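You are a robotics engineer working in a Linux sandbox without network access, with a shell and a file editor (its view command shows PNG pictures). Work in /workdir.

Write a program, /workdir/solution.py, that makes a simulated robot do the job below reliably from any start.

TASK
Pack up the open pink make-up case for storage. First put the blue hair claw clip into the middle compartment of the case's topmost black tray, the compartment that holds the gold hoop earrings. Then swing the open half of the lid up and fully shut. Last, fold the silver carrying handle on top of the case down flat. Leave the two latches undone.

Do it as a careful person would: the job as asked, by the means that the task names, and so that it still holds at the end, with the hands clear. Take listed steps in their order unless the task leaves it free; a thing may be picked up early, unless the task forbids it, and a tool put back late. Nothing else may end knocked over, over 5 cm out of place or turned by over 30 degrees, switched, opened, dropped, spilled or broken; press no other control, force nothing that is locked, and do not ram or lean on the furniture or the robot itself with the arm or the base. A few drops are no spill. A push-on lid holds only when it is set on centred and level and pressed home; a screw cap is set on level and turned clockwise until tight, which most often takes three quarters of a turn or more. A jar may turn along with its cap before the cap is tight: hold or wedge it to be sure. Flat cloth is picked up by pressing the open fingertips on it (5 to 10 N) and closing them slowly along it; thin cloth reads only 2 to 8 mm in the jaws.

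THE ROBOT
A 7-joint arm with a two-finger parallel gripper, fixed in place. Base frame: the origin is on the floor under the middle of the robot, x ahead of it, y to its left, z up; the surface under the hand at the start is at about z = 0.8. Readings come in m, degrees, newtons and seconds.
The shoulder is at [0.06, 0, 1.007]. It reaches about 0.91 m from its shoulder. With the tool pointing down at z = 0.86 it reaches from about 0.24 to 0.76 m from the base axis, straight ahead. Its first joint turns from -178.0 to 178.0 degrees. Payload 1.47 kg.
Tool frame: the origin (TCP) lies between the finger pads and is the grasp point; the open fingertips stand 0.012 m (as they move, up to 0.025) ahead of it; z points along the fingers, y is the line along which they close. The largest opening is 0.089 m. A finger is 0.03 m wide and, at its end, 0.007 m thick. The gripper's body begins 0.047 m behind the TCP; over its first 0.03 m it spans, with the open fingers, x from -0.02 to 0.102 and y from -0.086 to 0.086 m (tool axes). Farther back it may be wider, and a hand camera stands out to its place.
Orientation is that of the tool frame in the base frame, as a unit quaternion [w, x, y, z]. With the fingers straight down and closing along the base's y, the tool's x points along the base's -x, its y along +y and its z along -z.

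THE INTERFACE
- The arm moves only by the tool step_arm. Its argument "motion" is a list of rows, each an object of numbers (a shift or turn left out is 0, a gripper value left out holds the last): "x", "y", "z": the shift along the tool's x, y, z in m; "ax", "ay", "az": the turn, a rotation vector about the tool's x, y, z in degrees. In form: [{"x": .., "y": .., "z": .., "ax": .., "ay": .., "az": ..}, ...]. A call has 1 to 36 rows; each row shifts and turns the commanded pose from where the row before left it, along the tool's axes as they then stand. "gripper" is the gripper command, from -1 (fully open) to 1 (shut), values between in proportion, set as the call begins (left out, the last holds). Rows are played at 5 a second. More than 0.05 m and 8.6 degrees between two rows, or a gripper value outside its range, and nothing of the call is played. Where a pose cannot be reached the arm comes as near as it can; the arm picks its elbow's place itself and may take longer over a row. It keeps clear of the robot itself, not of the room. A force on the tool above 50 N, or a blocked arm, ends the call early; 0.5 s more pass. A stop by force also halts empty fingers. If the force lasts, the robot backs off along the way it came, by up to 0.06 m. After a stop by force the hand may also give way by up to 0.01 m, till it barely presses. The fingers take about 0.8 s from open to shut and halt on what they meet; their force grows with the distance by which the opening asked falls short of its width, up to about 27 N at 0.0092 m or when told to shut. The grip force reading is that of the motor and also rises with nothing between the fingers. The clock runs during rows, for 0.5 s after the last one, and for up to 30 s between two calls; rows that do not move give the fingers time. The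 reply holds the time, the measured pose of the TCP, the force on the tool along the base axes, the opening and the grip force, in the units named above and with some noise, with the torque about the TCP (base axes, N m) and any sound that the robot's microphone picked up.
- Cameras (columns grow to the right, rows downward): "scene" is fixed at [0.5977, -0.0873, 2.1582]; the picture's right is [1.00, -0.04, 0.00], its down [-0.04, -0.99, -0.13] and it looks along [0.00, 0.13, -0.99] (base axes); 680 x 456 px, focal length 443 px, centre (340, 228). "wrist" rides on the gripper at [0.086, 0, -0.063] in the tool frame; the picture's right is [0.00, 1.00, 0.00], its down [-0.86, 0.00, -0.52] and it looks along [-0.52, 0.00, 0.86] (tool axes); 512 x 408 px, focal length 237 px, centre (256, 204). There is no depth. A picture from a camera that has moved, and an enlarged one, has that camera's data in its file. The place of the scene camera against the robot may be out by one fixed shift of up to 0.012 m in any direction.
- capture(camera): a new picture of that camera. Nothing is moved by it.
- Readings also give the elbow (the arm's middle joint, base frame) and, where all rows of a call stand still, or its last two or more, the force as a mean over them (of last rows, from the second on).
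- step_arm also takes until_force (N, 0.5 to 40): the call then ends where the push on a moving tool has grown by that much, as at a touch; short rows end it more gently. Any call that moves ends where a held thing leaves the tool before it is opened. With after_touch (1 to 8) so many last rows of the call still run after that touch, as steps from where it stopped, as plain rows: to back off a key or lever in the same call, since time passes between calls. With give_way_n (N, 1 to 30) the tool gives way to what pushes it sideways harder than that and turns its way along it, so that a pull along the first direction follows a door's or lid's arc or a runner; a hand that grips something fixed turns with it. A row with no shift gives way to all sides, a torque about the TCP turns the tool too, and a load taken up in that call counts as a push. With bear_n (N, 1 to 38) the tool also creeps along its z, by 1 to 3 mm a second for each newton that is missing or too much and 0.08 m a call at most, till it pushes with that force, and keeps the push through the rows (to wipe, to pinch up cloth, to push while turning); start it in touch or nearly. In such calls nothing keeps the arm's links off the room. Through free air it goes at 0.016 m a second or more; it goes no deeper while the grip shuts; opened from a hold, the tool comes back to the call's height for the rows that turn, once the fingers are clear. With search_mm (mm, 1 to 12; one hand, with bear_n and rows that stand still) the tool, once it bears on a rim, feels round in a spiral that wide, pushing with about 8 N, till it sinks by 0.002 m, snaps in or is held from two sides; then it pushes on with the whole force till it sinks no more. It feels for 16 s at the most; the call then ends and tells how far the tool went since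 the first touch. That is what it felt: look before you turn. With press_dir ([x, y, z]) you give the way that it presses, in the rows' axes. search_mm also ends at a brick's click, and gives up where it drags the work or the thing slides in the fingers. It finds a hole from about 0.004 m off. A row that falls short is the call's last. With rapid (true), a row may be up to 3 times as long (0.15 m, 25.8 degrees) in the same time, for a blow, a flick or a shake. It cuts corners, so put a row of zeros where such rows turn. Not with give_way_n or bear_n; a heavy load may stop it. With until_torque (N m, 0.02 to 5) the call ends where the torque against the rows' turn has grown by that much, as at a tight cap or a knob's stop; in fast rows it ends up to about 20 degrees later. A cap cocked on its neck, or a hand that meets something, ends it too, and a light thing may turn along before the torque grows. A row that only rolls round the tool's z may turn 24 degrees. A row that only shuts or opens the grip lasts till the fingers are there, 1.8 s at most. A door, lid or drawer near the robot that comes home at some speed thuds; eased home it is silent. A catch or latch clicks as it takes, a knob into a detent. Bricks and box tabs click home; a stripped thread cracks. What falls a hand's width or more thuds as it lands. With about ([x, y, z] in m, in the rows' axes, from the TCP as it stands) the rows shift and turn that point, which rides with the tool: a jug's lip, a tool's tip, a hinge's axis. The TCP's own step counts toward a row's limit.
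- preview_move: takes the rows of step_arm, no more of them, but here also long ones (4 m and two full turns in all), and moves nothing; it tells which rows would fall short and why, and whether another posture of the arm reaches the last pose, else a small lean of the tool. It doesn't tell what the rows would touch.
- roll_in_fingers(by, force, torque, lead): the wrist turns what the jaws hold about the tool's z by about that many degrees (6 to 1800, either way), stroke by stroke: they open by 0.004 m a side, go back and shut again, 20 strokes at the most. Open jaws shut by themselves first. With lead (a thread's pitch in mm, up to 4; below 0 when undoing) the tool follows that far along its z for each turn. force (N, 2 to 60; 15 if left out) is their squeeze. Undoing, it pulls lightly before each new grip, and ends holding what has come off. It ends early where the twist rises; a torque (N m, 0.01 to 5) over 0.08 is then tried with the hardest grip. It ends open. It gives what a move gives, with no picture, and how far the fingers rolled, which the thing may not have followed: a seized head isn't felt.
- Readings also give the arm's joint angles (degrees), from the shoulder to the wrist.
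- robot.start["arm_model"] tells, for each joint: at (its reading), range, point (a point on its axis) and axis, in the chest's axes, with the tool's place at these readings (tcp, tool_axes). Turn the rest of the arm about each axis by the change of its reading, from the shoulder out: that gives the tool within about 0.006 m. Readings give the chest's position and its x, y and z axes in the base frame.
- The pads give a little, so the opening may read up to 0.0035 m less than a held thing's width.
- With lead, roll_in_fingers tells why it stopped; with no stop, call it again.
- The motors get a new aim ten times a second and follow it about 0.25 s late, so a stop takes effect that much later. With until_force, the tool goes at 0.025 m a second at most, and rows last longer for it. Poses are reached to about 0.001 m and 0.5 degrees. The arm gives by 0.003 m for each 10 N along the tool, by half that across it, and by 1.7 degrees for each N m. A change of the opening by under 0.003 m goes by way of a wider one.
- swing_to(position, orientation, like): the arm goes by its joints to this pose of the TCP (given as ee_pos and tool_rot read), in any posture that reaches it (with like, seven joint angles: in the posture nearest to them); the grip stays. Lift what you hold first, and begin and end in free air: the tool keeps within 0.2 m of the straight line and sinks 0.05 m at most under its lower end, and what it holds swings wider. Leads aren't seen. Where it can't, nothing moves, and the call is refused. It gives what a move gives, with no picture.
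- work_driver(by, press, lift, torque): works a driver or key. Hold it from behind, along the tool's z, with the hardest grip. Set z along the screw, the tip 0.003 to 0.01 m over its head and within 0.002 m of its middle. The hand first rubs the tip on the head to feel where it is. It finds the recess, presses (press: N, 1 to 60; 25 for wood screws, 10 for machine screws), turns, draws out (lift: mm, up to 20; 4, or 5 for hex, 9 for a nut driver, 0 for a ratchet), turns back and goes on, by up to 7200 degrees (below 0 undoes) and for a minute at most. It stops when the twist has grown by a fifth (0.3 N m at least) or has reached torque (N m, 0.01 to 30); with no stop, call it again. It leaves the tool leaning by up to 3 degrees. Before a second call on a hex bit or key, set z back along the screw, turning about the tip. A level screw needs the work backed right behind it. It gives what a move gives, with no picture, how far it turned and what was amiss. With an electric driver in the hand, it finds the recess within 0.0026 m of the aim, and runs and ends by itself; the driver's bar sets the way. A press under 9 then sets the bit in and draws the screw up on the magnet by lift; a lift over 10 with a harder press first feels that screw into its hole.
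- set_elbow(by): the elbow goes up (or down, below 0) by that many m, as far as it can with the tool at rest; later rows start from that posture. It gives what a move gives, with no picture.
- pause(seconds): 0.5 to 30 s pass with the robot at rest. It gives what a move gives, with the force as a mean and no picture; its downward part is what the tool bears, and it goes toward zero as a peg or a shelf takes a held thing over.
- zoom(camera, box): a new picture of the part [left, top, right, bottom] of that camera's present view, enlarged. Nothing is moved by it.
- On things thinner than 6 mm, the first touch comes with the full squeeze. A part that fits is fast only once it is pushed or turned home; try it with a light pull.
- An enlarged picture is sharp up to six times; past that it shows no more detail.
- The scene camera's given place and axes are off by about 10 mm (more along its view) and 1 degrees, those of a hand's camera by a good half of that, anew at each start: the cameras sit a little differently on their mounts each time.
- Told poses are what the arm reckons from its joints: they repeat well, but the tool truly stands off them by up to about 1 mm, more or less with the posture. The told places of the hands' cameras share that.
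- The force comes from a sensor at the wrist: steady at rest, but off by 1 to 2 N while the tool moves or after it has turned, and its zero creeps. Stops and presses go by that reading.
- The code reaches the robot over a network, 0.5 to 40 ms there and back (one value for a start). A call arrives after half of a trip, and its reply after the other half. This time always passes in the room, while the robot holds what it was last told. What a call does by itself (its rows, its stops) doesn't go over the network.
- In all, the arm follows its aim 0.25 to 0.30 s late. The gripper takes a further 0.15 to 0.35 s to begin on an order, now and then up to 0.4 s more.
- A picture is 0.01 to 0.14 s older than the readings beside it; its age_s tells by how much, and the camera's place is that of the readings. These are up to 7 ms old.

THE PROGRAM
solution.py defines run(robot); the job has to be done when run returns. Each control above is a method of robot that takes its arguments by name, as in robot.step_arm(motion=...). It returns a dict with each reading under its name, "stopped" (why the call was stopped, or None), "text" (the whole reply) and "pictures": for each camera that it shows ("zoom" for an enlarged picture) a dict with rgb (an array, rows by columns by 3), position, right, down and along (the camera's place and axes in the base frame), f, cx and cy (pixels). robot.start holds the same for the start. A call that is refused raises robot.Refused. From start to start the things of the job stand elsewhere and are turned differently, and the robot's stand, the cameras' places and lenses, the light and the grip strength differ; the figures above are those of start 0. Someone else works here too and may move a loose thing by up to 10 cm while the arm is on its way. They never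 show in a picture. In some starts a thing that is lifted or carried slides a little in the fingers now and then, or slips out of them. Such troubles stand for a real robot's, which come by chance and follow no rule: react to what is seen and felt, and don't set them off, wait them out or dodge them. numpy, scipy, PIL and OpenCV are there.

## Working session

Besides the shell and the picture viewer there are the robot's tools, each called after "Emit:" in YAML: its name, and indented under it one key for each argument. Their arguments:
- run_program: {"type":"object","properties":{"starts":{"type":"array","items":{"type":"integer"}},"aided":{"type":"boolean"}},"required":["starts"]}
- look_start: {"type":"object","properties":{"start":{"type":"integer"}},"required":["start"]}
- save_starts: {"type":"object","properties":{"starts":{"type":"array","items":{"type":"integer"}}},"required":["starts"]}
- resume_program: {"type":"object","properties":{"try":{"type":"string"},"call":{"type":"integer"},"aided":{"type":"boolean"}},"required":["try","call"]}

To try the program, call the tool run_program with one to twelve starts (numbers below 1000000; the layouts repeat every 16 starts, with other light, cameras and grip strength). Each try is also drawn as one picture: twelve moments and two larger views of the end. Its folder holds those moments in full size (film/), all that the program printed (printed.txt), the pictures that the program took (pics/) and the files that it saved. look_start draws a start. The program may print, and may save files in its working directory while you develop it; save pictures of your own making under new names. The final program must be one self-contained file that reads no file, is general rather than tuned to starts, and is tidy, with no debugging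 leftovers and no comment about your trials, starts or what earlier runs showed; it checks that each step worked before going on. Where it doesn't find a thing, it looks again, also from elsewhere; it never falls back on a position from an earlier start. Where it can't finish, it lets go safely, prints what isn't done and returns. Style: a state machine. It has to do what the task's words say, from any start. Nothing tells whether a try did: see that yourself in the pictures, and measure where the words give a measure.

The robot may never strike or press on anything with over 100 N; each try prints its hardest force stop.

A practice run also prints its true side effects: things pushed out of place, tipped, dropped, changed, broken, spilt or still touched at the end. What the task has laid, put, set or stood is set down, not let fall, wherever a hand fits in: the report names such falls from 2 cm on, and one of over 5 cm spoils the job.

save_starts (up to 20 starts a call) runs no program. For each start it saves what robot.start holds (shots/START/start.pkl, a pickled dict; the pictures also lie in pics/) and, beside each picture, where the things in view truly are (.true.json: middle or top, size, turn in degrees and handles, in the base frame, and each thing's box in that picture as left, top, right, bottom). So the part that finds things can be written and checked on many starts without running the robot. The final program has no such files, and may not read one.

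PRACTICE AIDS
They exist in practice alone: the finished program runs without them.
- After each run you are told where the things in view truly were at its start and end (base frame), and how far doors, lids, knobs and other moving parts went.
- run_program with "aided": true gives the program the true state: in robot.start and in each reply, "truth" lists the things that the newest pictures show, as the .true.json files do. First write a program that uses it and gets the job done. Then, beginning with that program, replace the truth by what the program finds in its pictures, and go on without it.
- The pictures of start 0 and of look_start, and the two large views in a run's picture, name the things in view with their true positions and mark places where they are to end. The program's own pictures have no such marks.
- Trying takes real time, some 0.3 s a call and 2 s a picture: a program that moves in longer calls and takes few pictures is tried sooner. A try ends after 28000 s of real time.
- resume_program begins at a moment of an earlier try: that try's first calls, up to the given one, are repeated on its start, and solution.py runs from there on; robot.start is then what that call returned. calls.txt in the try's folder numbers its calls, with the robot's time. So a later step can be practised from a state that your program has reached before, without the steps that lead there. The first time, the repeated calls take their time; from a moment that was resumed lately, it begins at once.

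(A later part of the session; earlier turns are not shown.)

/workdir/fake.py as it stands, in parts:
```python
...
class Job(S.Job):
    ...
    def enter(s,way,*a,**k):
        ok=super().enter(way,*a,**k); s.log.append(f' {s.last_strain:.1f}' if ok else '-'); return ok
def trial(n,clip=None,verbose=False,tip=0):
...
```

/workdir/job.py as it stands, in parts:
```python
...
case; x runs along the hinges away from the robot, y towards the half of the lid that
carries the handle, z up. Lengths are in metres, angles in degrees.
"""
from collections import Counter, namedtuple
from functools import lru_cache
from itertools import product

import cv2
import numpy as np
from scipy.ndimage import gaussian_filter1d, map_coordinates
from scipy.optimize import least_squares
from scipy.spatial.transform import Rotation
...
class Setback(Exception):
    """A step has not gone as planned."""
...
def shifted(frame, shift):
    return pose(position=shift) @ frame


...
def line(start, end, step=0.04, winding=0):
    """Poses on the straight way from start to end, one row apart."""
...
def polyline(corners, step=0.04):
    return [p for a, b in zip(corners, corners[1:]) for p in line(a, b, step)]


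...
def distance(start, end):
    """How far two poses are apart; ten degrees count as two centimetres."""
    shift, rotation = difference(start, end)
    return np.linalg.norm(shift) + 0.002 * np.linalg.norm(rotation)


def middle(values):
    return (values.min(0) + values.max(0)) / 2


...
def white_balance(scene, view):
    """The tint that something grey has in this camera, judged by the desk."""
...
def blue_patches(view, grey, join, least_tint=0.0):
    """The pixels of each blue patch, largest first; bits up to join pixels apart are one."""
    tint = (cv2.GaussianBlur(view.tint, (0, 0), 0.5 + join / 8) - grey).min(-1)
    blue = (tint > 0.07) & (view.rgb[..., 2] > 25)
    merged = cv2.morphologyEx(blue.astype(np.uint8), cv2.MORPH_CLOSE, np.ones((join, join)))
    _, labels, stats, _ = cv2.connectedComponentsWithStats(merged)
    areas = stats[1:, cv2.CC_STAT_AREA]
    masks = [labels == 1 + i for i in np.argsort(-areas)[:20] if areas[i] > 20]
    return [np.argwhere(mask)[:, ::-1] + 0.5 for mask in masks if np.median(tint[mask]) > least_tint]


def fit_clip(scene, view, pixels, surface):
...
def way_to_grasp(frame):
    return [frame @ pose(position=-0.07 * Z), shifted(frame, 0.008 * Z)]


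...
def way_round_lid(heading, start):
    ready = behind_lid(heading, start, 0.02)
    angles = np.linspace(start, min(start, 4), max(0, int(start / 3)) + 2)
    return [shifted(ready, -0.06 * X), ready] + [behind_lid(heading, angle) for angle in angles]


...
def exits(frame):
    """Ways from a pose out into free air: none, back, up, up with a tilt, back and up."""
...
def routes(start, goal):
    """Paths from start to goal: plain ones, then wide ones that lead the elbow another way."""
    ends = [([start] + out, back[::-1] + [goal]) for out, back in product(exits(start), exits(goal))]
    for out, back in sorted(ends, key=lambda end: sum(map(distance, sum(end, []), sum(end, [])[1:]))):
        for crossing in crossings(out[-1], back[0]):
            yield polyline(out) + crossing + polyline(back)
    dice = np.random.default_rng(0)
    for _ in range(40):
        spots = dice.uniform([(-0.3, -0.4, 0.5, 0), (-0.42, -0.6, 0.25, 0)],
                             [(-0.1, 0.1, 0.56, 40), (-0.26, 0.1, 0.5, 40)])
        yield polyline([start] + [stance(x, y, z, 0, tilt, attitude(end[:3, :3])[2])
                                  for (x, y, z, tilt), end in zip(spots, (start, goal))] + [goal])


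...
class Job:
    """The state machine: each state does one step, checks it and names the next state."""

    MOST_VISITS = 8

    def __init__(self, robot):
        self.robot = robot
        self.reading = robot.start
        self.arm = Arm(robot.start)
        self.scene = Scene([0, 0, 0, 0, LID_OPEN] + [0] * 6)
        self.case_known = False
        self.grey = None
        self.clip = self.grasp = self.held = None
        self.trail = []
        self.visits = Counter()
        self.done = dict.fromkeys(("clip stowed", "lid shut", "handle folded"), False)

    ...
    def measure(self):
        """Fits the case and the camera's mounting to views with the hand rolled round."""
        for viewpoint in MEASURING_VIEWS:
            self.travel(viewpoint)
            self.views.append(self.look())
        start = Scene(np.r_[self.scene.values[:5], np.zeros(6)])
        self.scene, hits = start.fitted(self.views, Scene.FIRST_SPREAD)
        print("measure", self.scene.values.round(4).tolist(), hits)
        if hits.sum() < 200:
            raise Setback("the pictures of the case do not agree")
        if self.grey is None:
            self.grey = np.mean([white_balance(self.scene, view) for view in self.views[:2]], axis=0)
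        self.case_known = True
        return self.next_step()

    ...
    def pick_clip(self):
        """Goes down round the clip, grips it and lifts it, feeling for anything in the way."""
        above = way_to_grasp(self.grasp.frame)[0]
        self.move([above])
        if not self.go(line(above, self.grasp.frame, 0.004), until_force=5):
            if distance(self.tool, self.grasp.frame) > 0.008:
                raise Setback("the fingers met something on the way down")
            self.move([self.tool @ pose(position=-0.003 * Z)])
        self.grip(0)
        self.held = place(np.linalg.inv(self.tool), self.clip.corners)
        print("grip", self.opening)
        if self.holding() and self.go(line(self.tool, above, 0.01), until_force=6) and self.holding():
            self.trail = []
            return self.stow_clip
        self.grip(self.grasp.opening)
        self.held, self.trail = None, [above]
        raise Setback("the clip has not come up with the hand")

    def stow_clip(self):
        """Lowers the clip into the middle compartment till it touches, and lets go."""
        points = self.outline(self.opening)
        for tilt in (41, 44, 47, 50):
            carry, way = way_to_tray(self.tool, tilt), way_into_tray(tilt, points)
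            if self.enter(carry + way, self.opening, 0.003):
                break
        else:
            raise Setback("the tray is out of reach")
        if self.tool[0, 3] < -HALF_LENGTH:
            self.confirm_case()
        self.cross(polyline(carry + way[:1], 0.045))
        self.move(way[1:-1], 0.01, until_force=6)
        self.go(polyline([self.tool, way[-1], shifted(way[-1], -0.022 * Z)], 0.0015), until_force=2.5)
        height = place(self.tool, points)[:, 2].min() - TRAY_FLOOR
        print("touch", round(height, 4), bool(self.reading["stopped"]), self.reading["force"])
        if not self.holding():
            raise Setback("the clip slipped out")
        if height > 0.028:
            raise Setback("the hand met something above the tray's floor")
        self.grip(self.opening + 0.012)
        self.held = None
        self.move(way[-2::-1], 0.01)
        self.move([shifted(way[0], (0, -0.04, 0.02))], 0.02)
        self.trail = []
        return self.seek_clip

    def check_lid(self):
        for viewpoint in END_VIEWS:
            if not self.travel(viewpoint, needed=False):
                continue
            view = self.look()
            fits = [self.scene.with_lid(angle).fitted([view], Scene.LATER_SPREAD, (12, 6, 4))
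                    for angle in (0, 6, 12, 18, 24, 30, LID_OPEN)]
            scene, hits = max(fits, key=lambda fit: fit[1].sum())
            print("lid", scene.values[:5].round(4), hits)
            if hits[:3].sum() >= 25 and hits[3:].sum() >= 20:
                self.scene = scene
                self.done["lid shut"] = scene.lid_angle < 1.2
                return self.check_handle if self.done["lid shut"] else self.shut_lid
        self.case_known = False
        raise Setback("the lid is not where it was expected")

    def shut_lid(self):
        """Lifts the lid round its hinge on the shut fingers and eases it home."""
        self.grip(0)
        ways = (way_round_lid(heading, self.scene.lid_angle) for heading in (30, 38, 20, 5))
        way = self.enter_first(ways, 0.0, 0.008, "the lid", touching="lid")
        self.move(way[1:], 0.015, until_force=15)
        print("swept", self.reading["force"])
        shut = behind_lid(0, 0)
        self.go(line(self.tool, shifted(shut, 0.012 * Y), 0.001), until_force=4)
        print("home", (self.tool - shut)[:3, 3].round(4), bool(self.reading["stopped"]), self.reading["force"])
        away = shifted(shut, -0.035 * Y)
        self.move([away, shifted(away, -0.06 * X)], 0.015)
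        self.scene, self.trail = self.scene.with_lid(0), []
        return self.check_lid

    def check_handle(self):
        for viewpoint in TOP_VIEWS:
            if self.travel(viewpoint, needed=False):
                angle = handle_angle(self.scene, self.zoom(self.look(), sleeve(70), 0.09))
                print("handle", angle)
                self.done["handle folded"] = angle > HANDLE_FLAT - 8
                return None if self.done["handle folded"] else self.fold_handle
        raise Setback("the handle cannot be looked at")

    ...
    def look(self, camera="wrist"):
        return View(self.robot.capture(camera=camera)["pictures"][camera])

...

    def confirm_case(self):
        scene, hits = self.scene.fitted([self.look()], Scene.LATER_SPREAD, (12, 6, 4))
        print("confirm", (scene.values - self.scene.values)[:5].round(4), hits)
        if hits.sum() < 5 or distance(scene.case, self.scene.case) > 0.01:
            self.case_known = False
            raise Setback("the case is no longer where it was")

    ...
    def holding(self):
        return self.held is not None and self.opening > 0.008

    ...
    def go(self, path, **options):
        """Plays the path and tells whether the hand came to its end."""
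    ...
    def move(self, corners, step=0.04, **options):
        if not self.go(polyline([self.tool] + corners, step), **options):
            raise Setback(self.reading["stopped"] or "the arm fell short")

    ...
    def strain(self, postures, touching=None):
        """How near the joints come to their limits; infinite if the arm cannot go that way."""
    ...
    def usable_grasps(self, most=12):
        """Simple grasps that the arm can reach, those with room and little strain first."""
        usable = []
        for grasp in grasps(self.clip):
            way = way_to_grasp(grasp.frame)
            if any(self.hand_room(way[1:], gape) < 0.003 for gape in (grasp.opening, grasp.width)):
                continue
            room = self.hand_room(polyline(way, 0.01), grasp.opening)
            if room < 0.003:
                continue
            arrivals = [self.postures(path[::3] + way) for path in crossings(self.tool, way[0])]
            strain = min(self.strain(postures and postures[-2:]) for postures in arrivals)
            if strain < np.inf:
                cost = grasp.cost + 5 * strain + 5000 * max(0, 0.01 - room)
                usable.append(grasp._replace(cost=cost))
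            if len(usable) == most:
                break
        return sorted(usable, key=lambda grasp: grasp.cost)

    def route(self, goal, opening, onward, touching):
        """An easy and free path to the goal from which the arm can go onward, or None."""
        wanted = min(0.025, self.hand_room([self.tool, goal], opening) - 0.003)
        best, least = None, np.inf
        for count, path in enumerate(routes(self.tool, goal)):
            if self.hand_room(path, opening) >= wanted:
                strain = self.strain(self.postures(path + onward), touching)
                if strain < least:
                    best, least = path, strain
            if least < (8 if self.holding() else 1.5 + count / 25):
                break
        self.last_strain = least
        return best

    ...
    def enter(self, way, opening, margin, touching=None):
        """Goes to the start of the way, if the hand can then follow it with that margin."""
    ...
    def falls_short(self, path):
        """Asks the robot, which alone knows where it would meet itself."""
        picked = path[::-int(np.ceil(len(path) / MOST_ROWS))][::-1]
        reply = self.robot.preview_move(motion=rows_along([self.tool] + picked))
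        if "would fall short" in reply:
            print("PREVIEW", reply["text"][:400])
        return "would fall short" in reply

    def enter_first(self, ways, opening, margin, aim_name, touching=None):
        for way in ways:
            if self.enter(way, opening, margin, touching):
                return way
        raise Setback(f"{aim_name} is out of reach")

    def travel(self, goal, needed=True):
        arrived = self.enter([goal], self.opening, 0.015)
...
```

```bash
cd /workdir && cp job.py job_bak2.py && python3 - <<'E'
import re
s=open('job.py').read()
def rep(a,b):
    global s
    assert s.count(a)==1,(s.count(a),a)
    s=s.replace(a,b)
# prints
s=re.sub(r'\n +print\("(STATE|survey|measure|grasp|grip|touch|lid|swept|home|handle|clip|confirm)",.*','',s)
rep('''        if "would fall short" in reply:
            print("PREVIEW", reply["text"][:400])
''','')
rep("        self.last_strain = least\n","")
rep('''carries the handle, z up. Lengths are in metres, angles in degrees.
"""''','''carries the handle, z up. Lengths are in metres, angles in degrees.

The states, in their usual order:
    survey, measure                        find the case and fit the wrist camera to it
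    seek_clip, reach_clip, pick_clip       find the clip and take it up
    stow_clip, seek_clip                   set it down in the tray and see that it lies there
    check_lid, shut_lid, check_lid
    check_handle, fold_handle, check_handle
After a setback the hand backs out and the job goes on with a new look.
"""''')
rep('''    masks = [labels == 1 + i for i in np.argsort(-areas)[:20] if areas[i] > 20]
    return [np.argwhere(mask)[:, ::-1] + 0.5 for mask in masks if np.median(tint[mask]) > least_tint]
''','''    masks = [labels == 1 + i for i in np.argsort(-areas)[:20] if areas[i] > 20]
    return [np.argwhere(mask)[:, ::-1] + 0.5 for mask in masks
            if np.median(tint[mask]) > least_tint]
''')
rep('''    ends = [([start] + out, back[::-1] + [goal]) for out, back in product(exits(start), exits(goal))]
    for out, back in sorted(ends, key=lambda end: sum(map(distance, sum(end, []), sum(end, [])[1:]))):
''','''    ends = product([[start] + way for way in exits(start)],
                   [way[::-1] + [goal] for way in exits(goal)])
    for out, back in sorted(ends, key=lambda end: length(end[0] + end[1])):
''')
rep('''def middle(values):''','''def length(corners):
    return sum(map(distance, corners, corners[1:]))


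def middle(values):''')
rep('''            self.grey = np.mean([white_balance(self.scene, view) for view in self.views[:2]], axis=0)
''','''            self.grey = np.mean([white_balance(self.scene, view) for view in self.views[:2]], 0)
''')
rep('''        if self.holding() and self.go(line(self.tool, above, 0.01), until_force=6) and self.holding():
''','''        lifted = self.holding() and self.go(line(self.tool, above, 0.01), until_force=6)
        if lifted and self.holding():
''')
rep('''        self.go(polyline([self.tool, way[-1], shifted(way[-1], -0.022 * Z)], 0.0015), until_force=2.5)
''','''        descent = [self.tool, way[-1], shifted(way[-1], -0.022 * Z)]
        self.go(polyline(descent, 0.0015), until_force=2.5)
''')
rep('''        ways = (way_round_lid(heading, self.scene.lid_angle) for heading in (30, 38, 20, 5))
        way = self.enter_first(ways, 0.0, 0.008, "the lid", touching="lid")
''','''        for heading in (30, 38, 20, 5):
            way = way_round_lid(heading, self.scene.lid_angle)
            if self.enter(way, 0.0, 0.008, touching="lid"):
                break
        else:
            raise Setback("the lid is out of reach")
''')
rep('''    def enter_first(self, ways, opening, margin, aim_name, touching=None):
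        for way in ways:
            if self.enter(way, opening, margin, touching):
                return way
        raise Setback(f"{aim_name} is out of reach")

''','')
rep("    MOST_VISITS = 8\n","    MOST_VISITS = 12\n")
rep('''        self.grey = None
        self.clip = self.grasp = self.held = None
        self.trail = []
''','''        self.views = []     # the pictures that the scene is fitted to
        self.grey = None    # the tint of something grey in the wrist camera
        self.clip = self.grasp = None
        self.tried = []     # the poses in which the hand has gone for the clip
        self.held = None    # the corners of the held clip, in the tool frame
        self.trail = []     # the poses passed since the hand left free air
''')
rep('''        above = way_to_grasp(self.grasp.frame)[0]
        self.move([above])
''','''        self.tried.append(self.grasp.frame)
        above = way_to_grasp(self.grasp.frame)[0]
        self.move([above])
''')
rep('''        """Simple grasps that the arm can reach, those with room and little strain first."""''',
    '''        """Simple grasps that the arm can reach; first untried ones with room and little strain."""''')
rep('''                cost = grasp.cost + 5 * strain + 5000 * max(0, 0.01 - room)
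''','''                tries = sum(distance(grasp.frame, frame) < 0.012 for frame in self.tried)
                cost = grasp.cost + 5 * strain + 5000 * max(0, 0.01 - room) + 25 * tries
''')
rep('''    def check_lid(self):
''','''    def check_lid(self):
        """Fits the lid's angle, and the case's place anew, to a view of the near end."""
''')
rep('''    def check_handle(self):
''','''    def check_handle(self):
        """Reads the handle's angle from a view of the top."""
''')
rep('''    def confirm_case(self):
''','''    def confirm_case(self):
        """Makes sure that the case has not been moved."""
''')
open('job.py','w').write(s)
f=open('fake.py').read()
f=f.replace("ok=super().enter(way,*a,**k); s.log.append(f' {s.last_strain:.1f}' if ok else '-'); return ok",
"s.last_strain=np.inf; ok=super().enter(way,*a,**k); s.log.append(f' {s.last_strain:.1f}' if ok else '-'); return ok\n    def strain(s,*a):\n        v=super().strain(*a); s.last_strain=min(getattr(s,'last_strain',np.inf),v); return v")
open('fake.py','w').write(f)
E
awk 'length>100{print FILENAME": "FNR": "length}' job.py; grep -n "print" job.py; python3 fake.py 0 5 12 | cut -c1-200; cat tplace.py tone.py
```

```text
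654:                print(f"{state.__name__}: {trouble}")
660:        print("Not done: " + ", ".join(left) if left else "The case is packed.")
666:            print(f"{action.__name__}: {trouble}")
0 [ -0.26   0.04 -31.  ]  0.3 0.1 0.4 0.1 0.4 1.2 0.3 0.3 3.9 0.3 0.1 0.5 1.6 0.1 ['The case is packed.'] T 152 cpu 12.1 J4 52.0 161.0 max [100. 101. 116. 161.  83. 139. 154.]
5 [ -0.37  -0.15 149.  ]  0.4 0.2 0.4 0.2 2.4 0.9 0.2 0.5 2.8 0.7 0.1 0.2 0.1 0.1 ['The case is packed.'] T 140 cpu 8.2 J4 53.0 172.0 max [100.  91. 102. 172.  62. 139. 150.]
12 [-0.44 -0.02  6.  ]  0.5 0.2 0.9 0.2 2.2 1.0 5.6 20.2 15.6 20.5 0.4 1.6 0.1 0.1 ['The case is packed.'] T 153 cpu 31.2 J4 36.0 171.0 max [110.  85. 160. 171.  98. 142. 153.]
import sys,time,io,contextlib; sys.path.insert(0,'/workdir')
import numpy as np, job as S, fake
rng=np.random.default_rng(int(sys.argv[3]) if len(sys.argv)>3 else 0)
R={'near':((-.155,-.08),(-.045,.045)),'lid':((-.16,.16),(-.41,-.17)),'trench':((-.15,.15),(-.1,-.09)),'desk':((-.43,-.215),(-.4,.25)),'plate':((-.55,-.47),(-.3,0)),'far':((.08,.15),(-.045,.045))}
class J(fake.Job):
    def measure(s):
        s.case_known=True; s.travel(S.MEASURING_VIEWS[0]); return s.seek_clip
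    def check_lid(s): s.ok=True; return None
    MOST_VISITS=2
kind=sys.argv[1]
for k in range(int(sys.argv[2])):
    n=int(rng.integers(16)); r=fake.Fake(n); r.clip=(rng.uniform(*R[kind][0]),rng.uniform(*R[kind][1]),rng.uniform(0,360)); r.tip=rng.choice([0,95])
    j=J(r); j.log=[]; j.ok=False; o=io.StringIO(); t=time.time()
    with contextlib.redirect_stdout(o): j.run()
    L=[l for l in o.getvalue().split('\n') if l and l.split()[0] not in('STATE','grip','touch','Not')]
    print('OK ' if j.ok else 'BAD',n,np.round(r.clip,3),r.tip,''.join(j.log)[:50],L[:2],round(time.time()-t),flush=True)
import sys,time,io,contextlib; sys.path.insert(0,'/workdir')
import numpy as np, job as S, fake
class J(fake.Job):
    def measure(s):
        s.case_known=True; s.travel(S.MEASURING_VIEWS[0]); return s.seek_clip
    def check_lid(s): s.ok=True; return None
    MOST_VISITS=1
    def seek_clip(s):
        if s.visits[s.stow_clip]: s.ok=True
        return super().seek_clip()
    def stow_clip(s):
        r=super().stow_clip(); s.ok=True; return None
rng=np.random.default_rng(int(sys.argv[1]))
for k in range(int(sys.argv[2])):
    n=int(rng.integers(16)); r=fake.Fake(n); yaw=rng.uniform(0,180); r.tip=rng.choice([0,95,95])
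    ext=(S.CLIP@(S.turn(S.Z,yaw)@S.turn(S.X,r.tip)).T)[:,0].max()
    r.clip=(-0.191-ext-rng.uniform(0,.006),rng.uniform(-.13,.13),yaw)
    j=J(r); j.log=[]; j.ok=False; o=io.StringIO(); t=time.time()
    with contextlib.redirect_stdout(o): j.run()
    L=[l for l in o.getvalue().split('\n') if l and l.split()[0] not in('STATE','grip','touch','Not')]
    print('OK ' if j.ok else 'BAD',n,np.round(r.clip,3),r.tip,''.join(j.log)[:50],L[:2],round(time.time()-t),flush=True)
```

```bash
cd /workdir && nproc && (timeout 500 python3 tone.py 0 16 > /tmp/a.txt & timeout 500 python3 tplace.py desk 20 > /tmp/b.txt & timeout 500 python3 tplace.py lid 10 > /tmp/c.txt & timeout 500 python3 tplace.py trench 8 > /tmp/d.txt & wait); cut -c1-170 /tmp/a.txt /tmp/b.txt /tmp/c.txt /tmp/d.txt
```

```text
2
OK  13 [-0.223 -0.126 48.562] 95  0.2 0.1 1.5 1.4 0.2 [] 11
OK  2 [ -0.221   0.06  164.296] 95  0.4 0.1 0.5 3.8 0.2 [] 5
OK  10 [ -0.221  -0.129 168.313] 95  0.4 0.1 1.4 0.6 0.2 [] 4
OK  6 [-0.218 -0.084  6.045] 95  0.3 0.1 1.7 1.0 0.2 [] 9
BAD 1 [-0.227 -0.02  97.463] 95  0.3 0.1 0.1 ['reach_clip: there is no room to take hold of the clip'] 9
OK  6 [-0.217  0.038 22.371] 0  0.3 0.1 1.8 1.0 0.2 [] 8
OK  4 [-0.231  0.125 69.062] 95  0.8 0.3 0.6 1.1 0.2 [] 9
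OK  6 [ -0.229  -0.029 117.083] 95  0.3 0.1 1.6 0.5 0.2 [] 11
OK  14 [ -0.216  -0.049 129.868] 0  0.4 0.2 0.9 1.5 0.2 [] 15
OK  6 [ -0.224  -0.037 160.108] 95  0.3 0.1 0.7 1.0 0.2 [] 6
OK  10 [-0.228 -0.042 57.936] 95  0.4 0.1 1.4 1.0 0.2 [] 8
OK  12 [ -0.219   0.032 160.249] 95  0.5 0.2 0.7 3.9 0.2 [] 5
OK  0 [ -0.218  -0.068 149.876] 0  0.3 0.1 0.7 1.2 0.2 [] 4
OK  12 [-0.217 -0.091 10.542] 95  0.5 0.2 1.8 3.8 0.2 [] 9
OK  13 [ -0.222  -0.116 143.338] 95  0.2 0.1 0.8 1.5 0.2 [] 9
OK  9 [-0.221  0.021 35.732] 95  0.4 0.2 1.1 1.5 0.2 [] 7
OK  13 [-0.372 -0.373  5.95 ] 95  0.2 0.1 1.4 1.2 0.1 0.1 [] 2
OK  2 [ -0.234  -0.006 262.619] 95  0.4 0.1 0.9 3.9 0.4 0.1 [] 4
OK  10 [-0.229  0.13   0.986] 95  0.4 0.1 0.5 1.1 0.3 0.1 [] 4
OK  6 [-0.423  0.074 63.236] 95  0.3 0.1 0.8 0.7 0.1 0.1 [] 2
OK  1 [ -0.314  -0.205 152.167] 95  0.3 0.1 0.9 0.8 0.1 0.1 [] 2
OK  6 [ -0.403   0.036 232.988] 0  0.3 0.1 1.0 0.7 0.1 0.1 [] 2
OK  4 [ -0.348   0.248 353.101] 95  0.8 0.3 0.2 0.5 0.1 0.1 [] 2
OK  6 [ -0.29    0.047 140.012] 95  0.3 0.1 0.5 1.0 0.1 0.1 [] 3
OK  14 [ -0.275  -0.059 111.687] 0  0.4 0.2 0.9 0.8 0.1 0.2 [] 2
OK  6 [ -0.239   0.207 128.806] 0  0.3 0.1 0.2 1.0 0.2 0.1 [] 4
OK  10 [ -0.361  -0.014 121.648] 95  0.4 0.1 0.5 0.6 0.2 0.1 [] 2
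OK  12 [ -0.239  -0.252 224.347] 0  0.5 0.2 0.6 0.8 0.3 0.1 [] 3
OK  0 [-0.251  0.112 86.173] 0  0.3 0.1 0.8 1.2 0.2 0.1 [] 4
OK  12 [-0.417 -0.182 54.101] 95  0.5 0.2 3.1 3.3 0.4 0.1 [] 13
OK  13 [-0.259 -0.25  18.728] 0  0.2 0.1 2.1 0.8 0.1 0.1 [] 6
OK  9 [ -0.387  -0.341 208.92 ] 0  0.4 0.2 2.5 0.8 0.1 0.2 [] 7
OK  14 [ -0.286  -0.27  339.161] 0  0.4 0.2 3.2 1.7 0.2 0.2 [] 13
OK  0 [ -0.407   0.009 333.776] 0  0.3 0.1 0.8 0.8 0.1 0.1 [] 2
OK  6 [ -0.225  -0.075 153.082] 0  0.3 0.1 0.7 1.0 0.1 0.1 [] 5
OK  15 [ -0.216   0.217 165.616] 95  0.4 0.1 0.1 1.2 0.1 0.1 [] 9
OK  13 [-0.074 -0.4    5.95 ] 95  0.2 0.1 0.1 0.5 0.1 0.1 [] 8
OK  2 [  0.132  -0.264 262.619] 95  0.4 0.1 2.3 0.5 0.1 0.1 [] 8
BAD 10 [ 0.139 -0.214  0.986] 95  0.4 0.1 0.0 0.1 ['reach_clip: there is no room to take hold of the clip', 'reach_clip: there is no room to take hold of the clip'] 46
OK  6 [-0.149 -0.235 63.236] 95  0.3 0.1 0.2 0.4 0.1 0.1 [] 8
OK  1 [  0.013  -0.338 152.167] 95  0.3 0.1 0.1 0.4 0.1 0.1 [] 9
OK  6 [ -0.12   -0.249 232.988] 0  0.3 0.1 0.2 0.5 0.2 0.1 [] 6
OK  4 [ -0.037  -0.171 353.101] 95  0.8 0.3 0.2 0.2 0.1 0.1 [] 6
OK  6 [  0.048  -0.245 140.012] 95  0.3 0.1 0.6 0.4 0.2 0.1 [] 13
OK  14 [  0.071  -0.284 111.687] 0  0.4 0.2 0.2 0.4 0.1 0.2 [] 4
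OK  6 [  0.125  -0.186 128.806] 0  0.3 0.1 4.0 0.4 0.2 0.1 [] 22
BAD 13 [-0.069 -0.1    5.95 ] 95  0.2 0.1 0.0 0.0 ['reach_clip: there is no room to take hold of the clip', 'reach_clip: there is no room to take hold of the clip'] 18
BAD 2 [  0.124  -0.094 262.619] 95  0.4 0.1 0.0 0.1 ['reach_clip: there is no room to take hold of the clip', 'reach_clip: there is no room to take hold of the clip'] 18
BAD 10 [ 0.131 -0.092  0.986] 95  0.4 0.1 0.0 0.1 ['reach_clip: there is no room to take hold of the clip', 'reach_clip: there is no room to take hold of the clip'] 24
OK  6 [-0.14  -0.093 63.236] 95  0.3 0.1 0.2 0.3 0.1 0.1 [] 11
BAD 1 [  0.012  -0.097 152.167] 95  0.3 0.1 0.0 0.1 ['reach_clip: there is no room to take hold of the clip', 'reach_clip: there is no room to take hold of the clip'] 18
OK  6 [ -0.113  -0.093 232.988] 0  0.3 0.1 0.2 0.3 0.1 0.1 [] 13
OK  4 [ -0.035  -0.09  353.101] 95  0.8 0.3 0.2 0.2 0.1 0.1 [] 8
BAD 6 [  0.045  -0.093 140.012] 95  0.3 0.1 0.0 0.1 ['reach_clip: there is no room to take hold of the clip', 'reach_clip: there is no room to take hold of the clip'] 16
```

```bash
cd /workdir && cp job.py solution.py && md5sum solution.py
```

```text
4f199bd079dc71723126b9ed373d31f1  solution.py
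```

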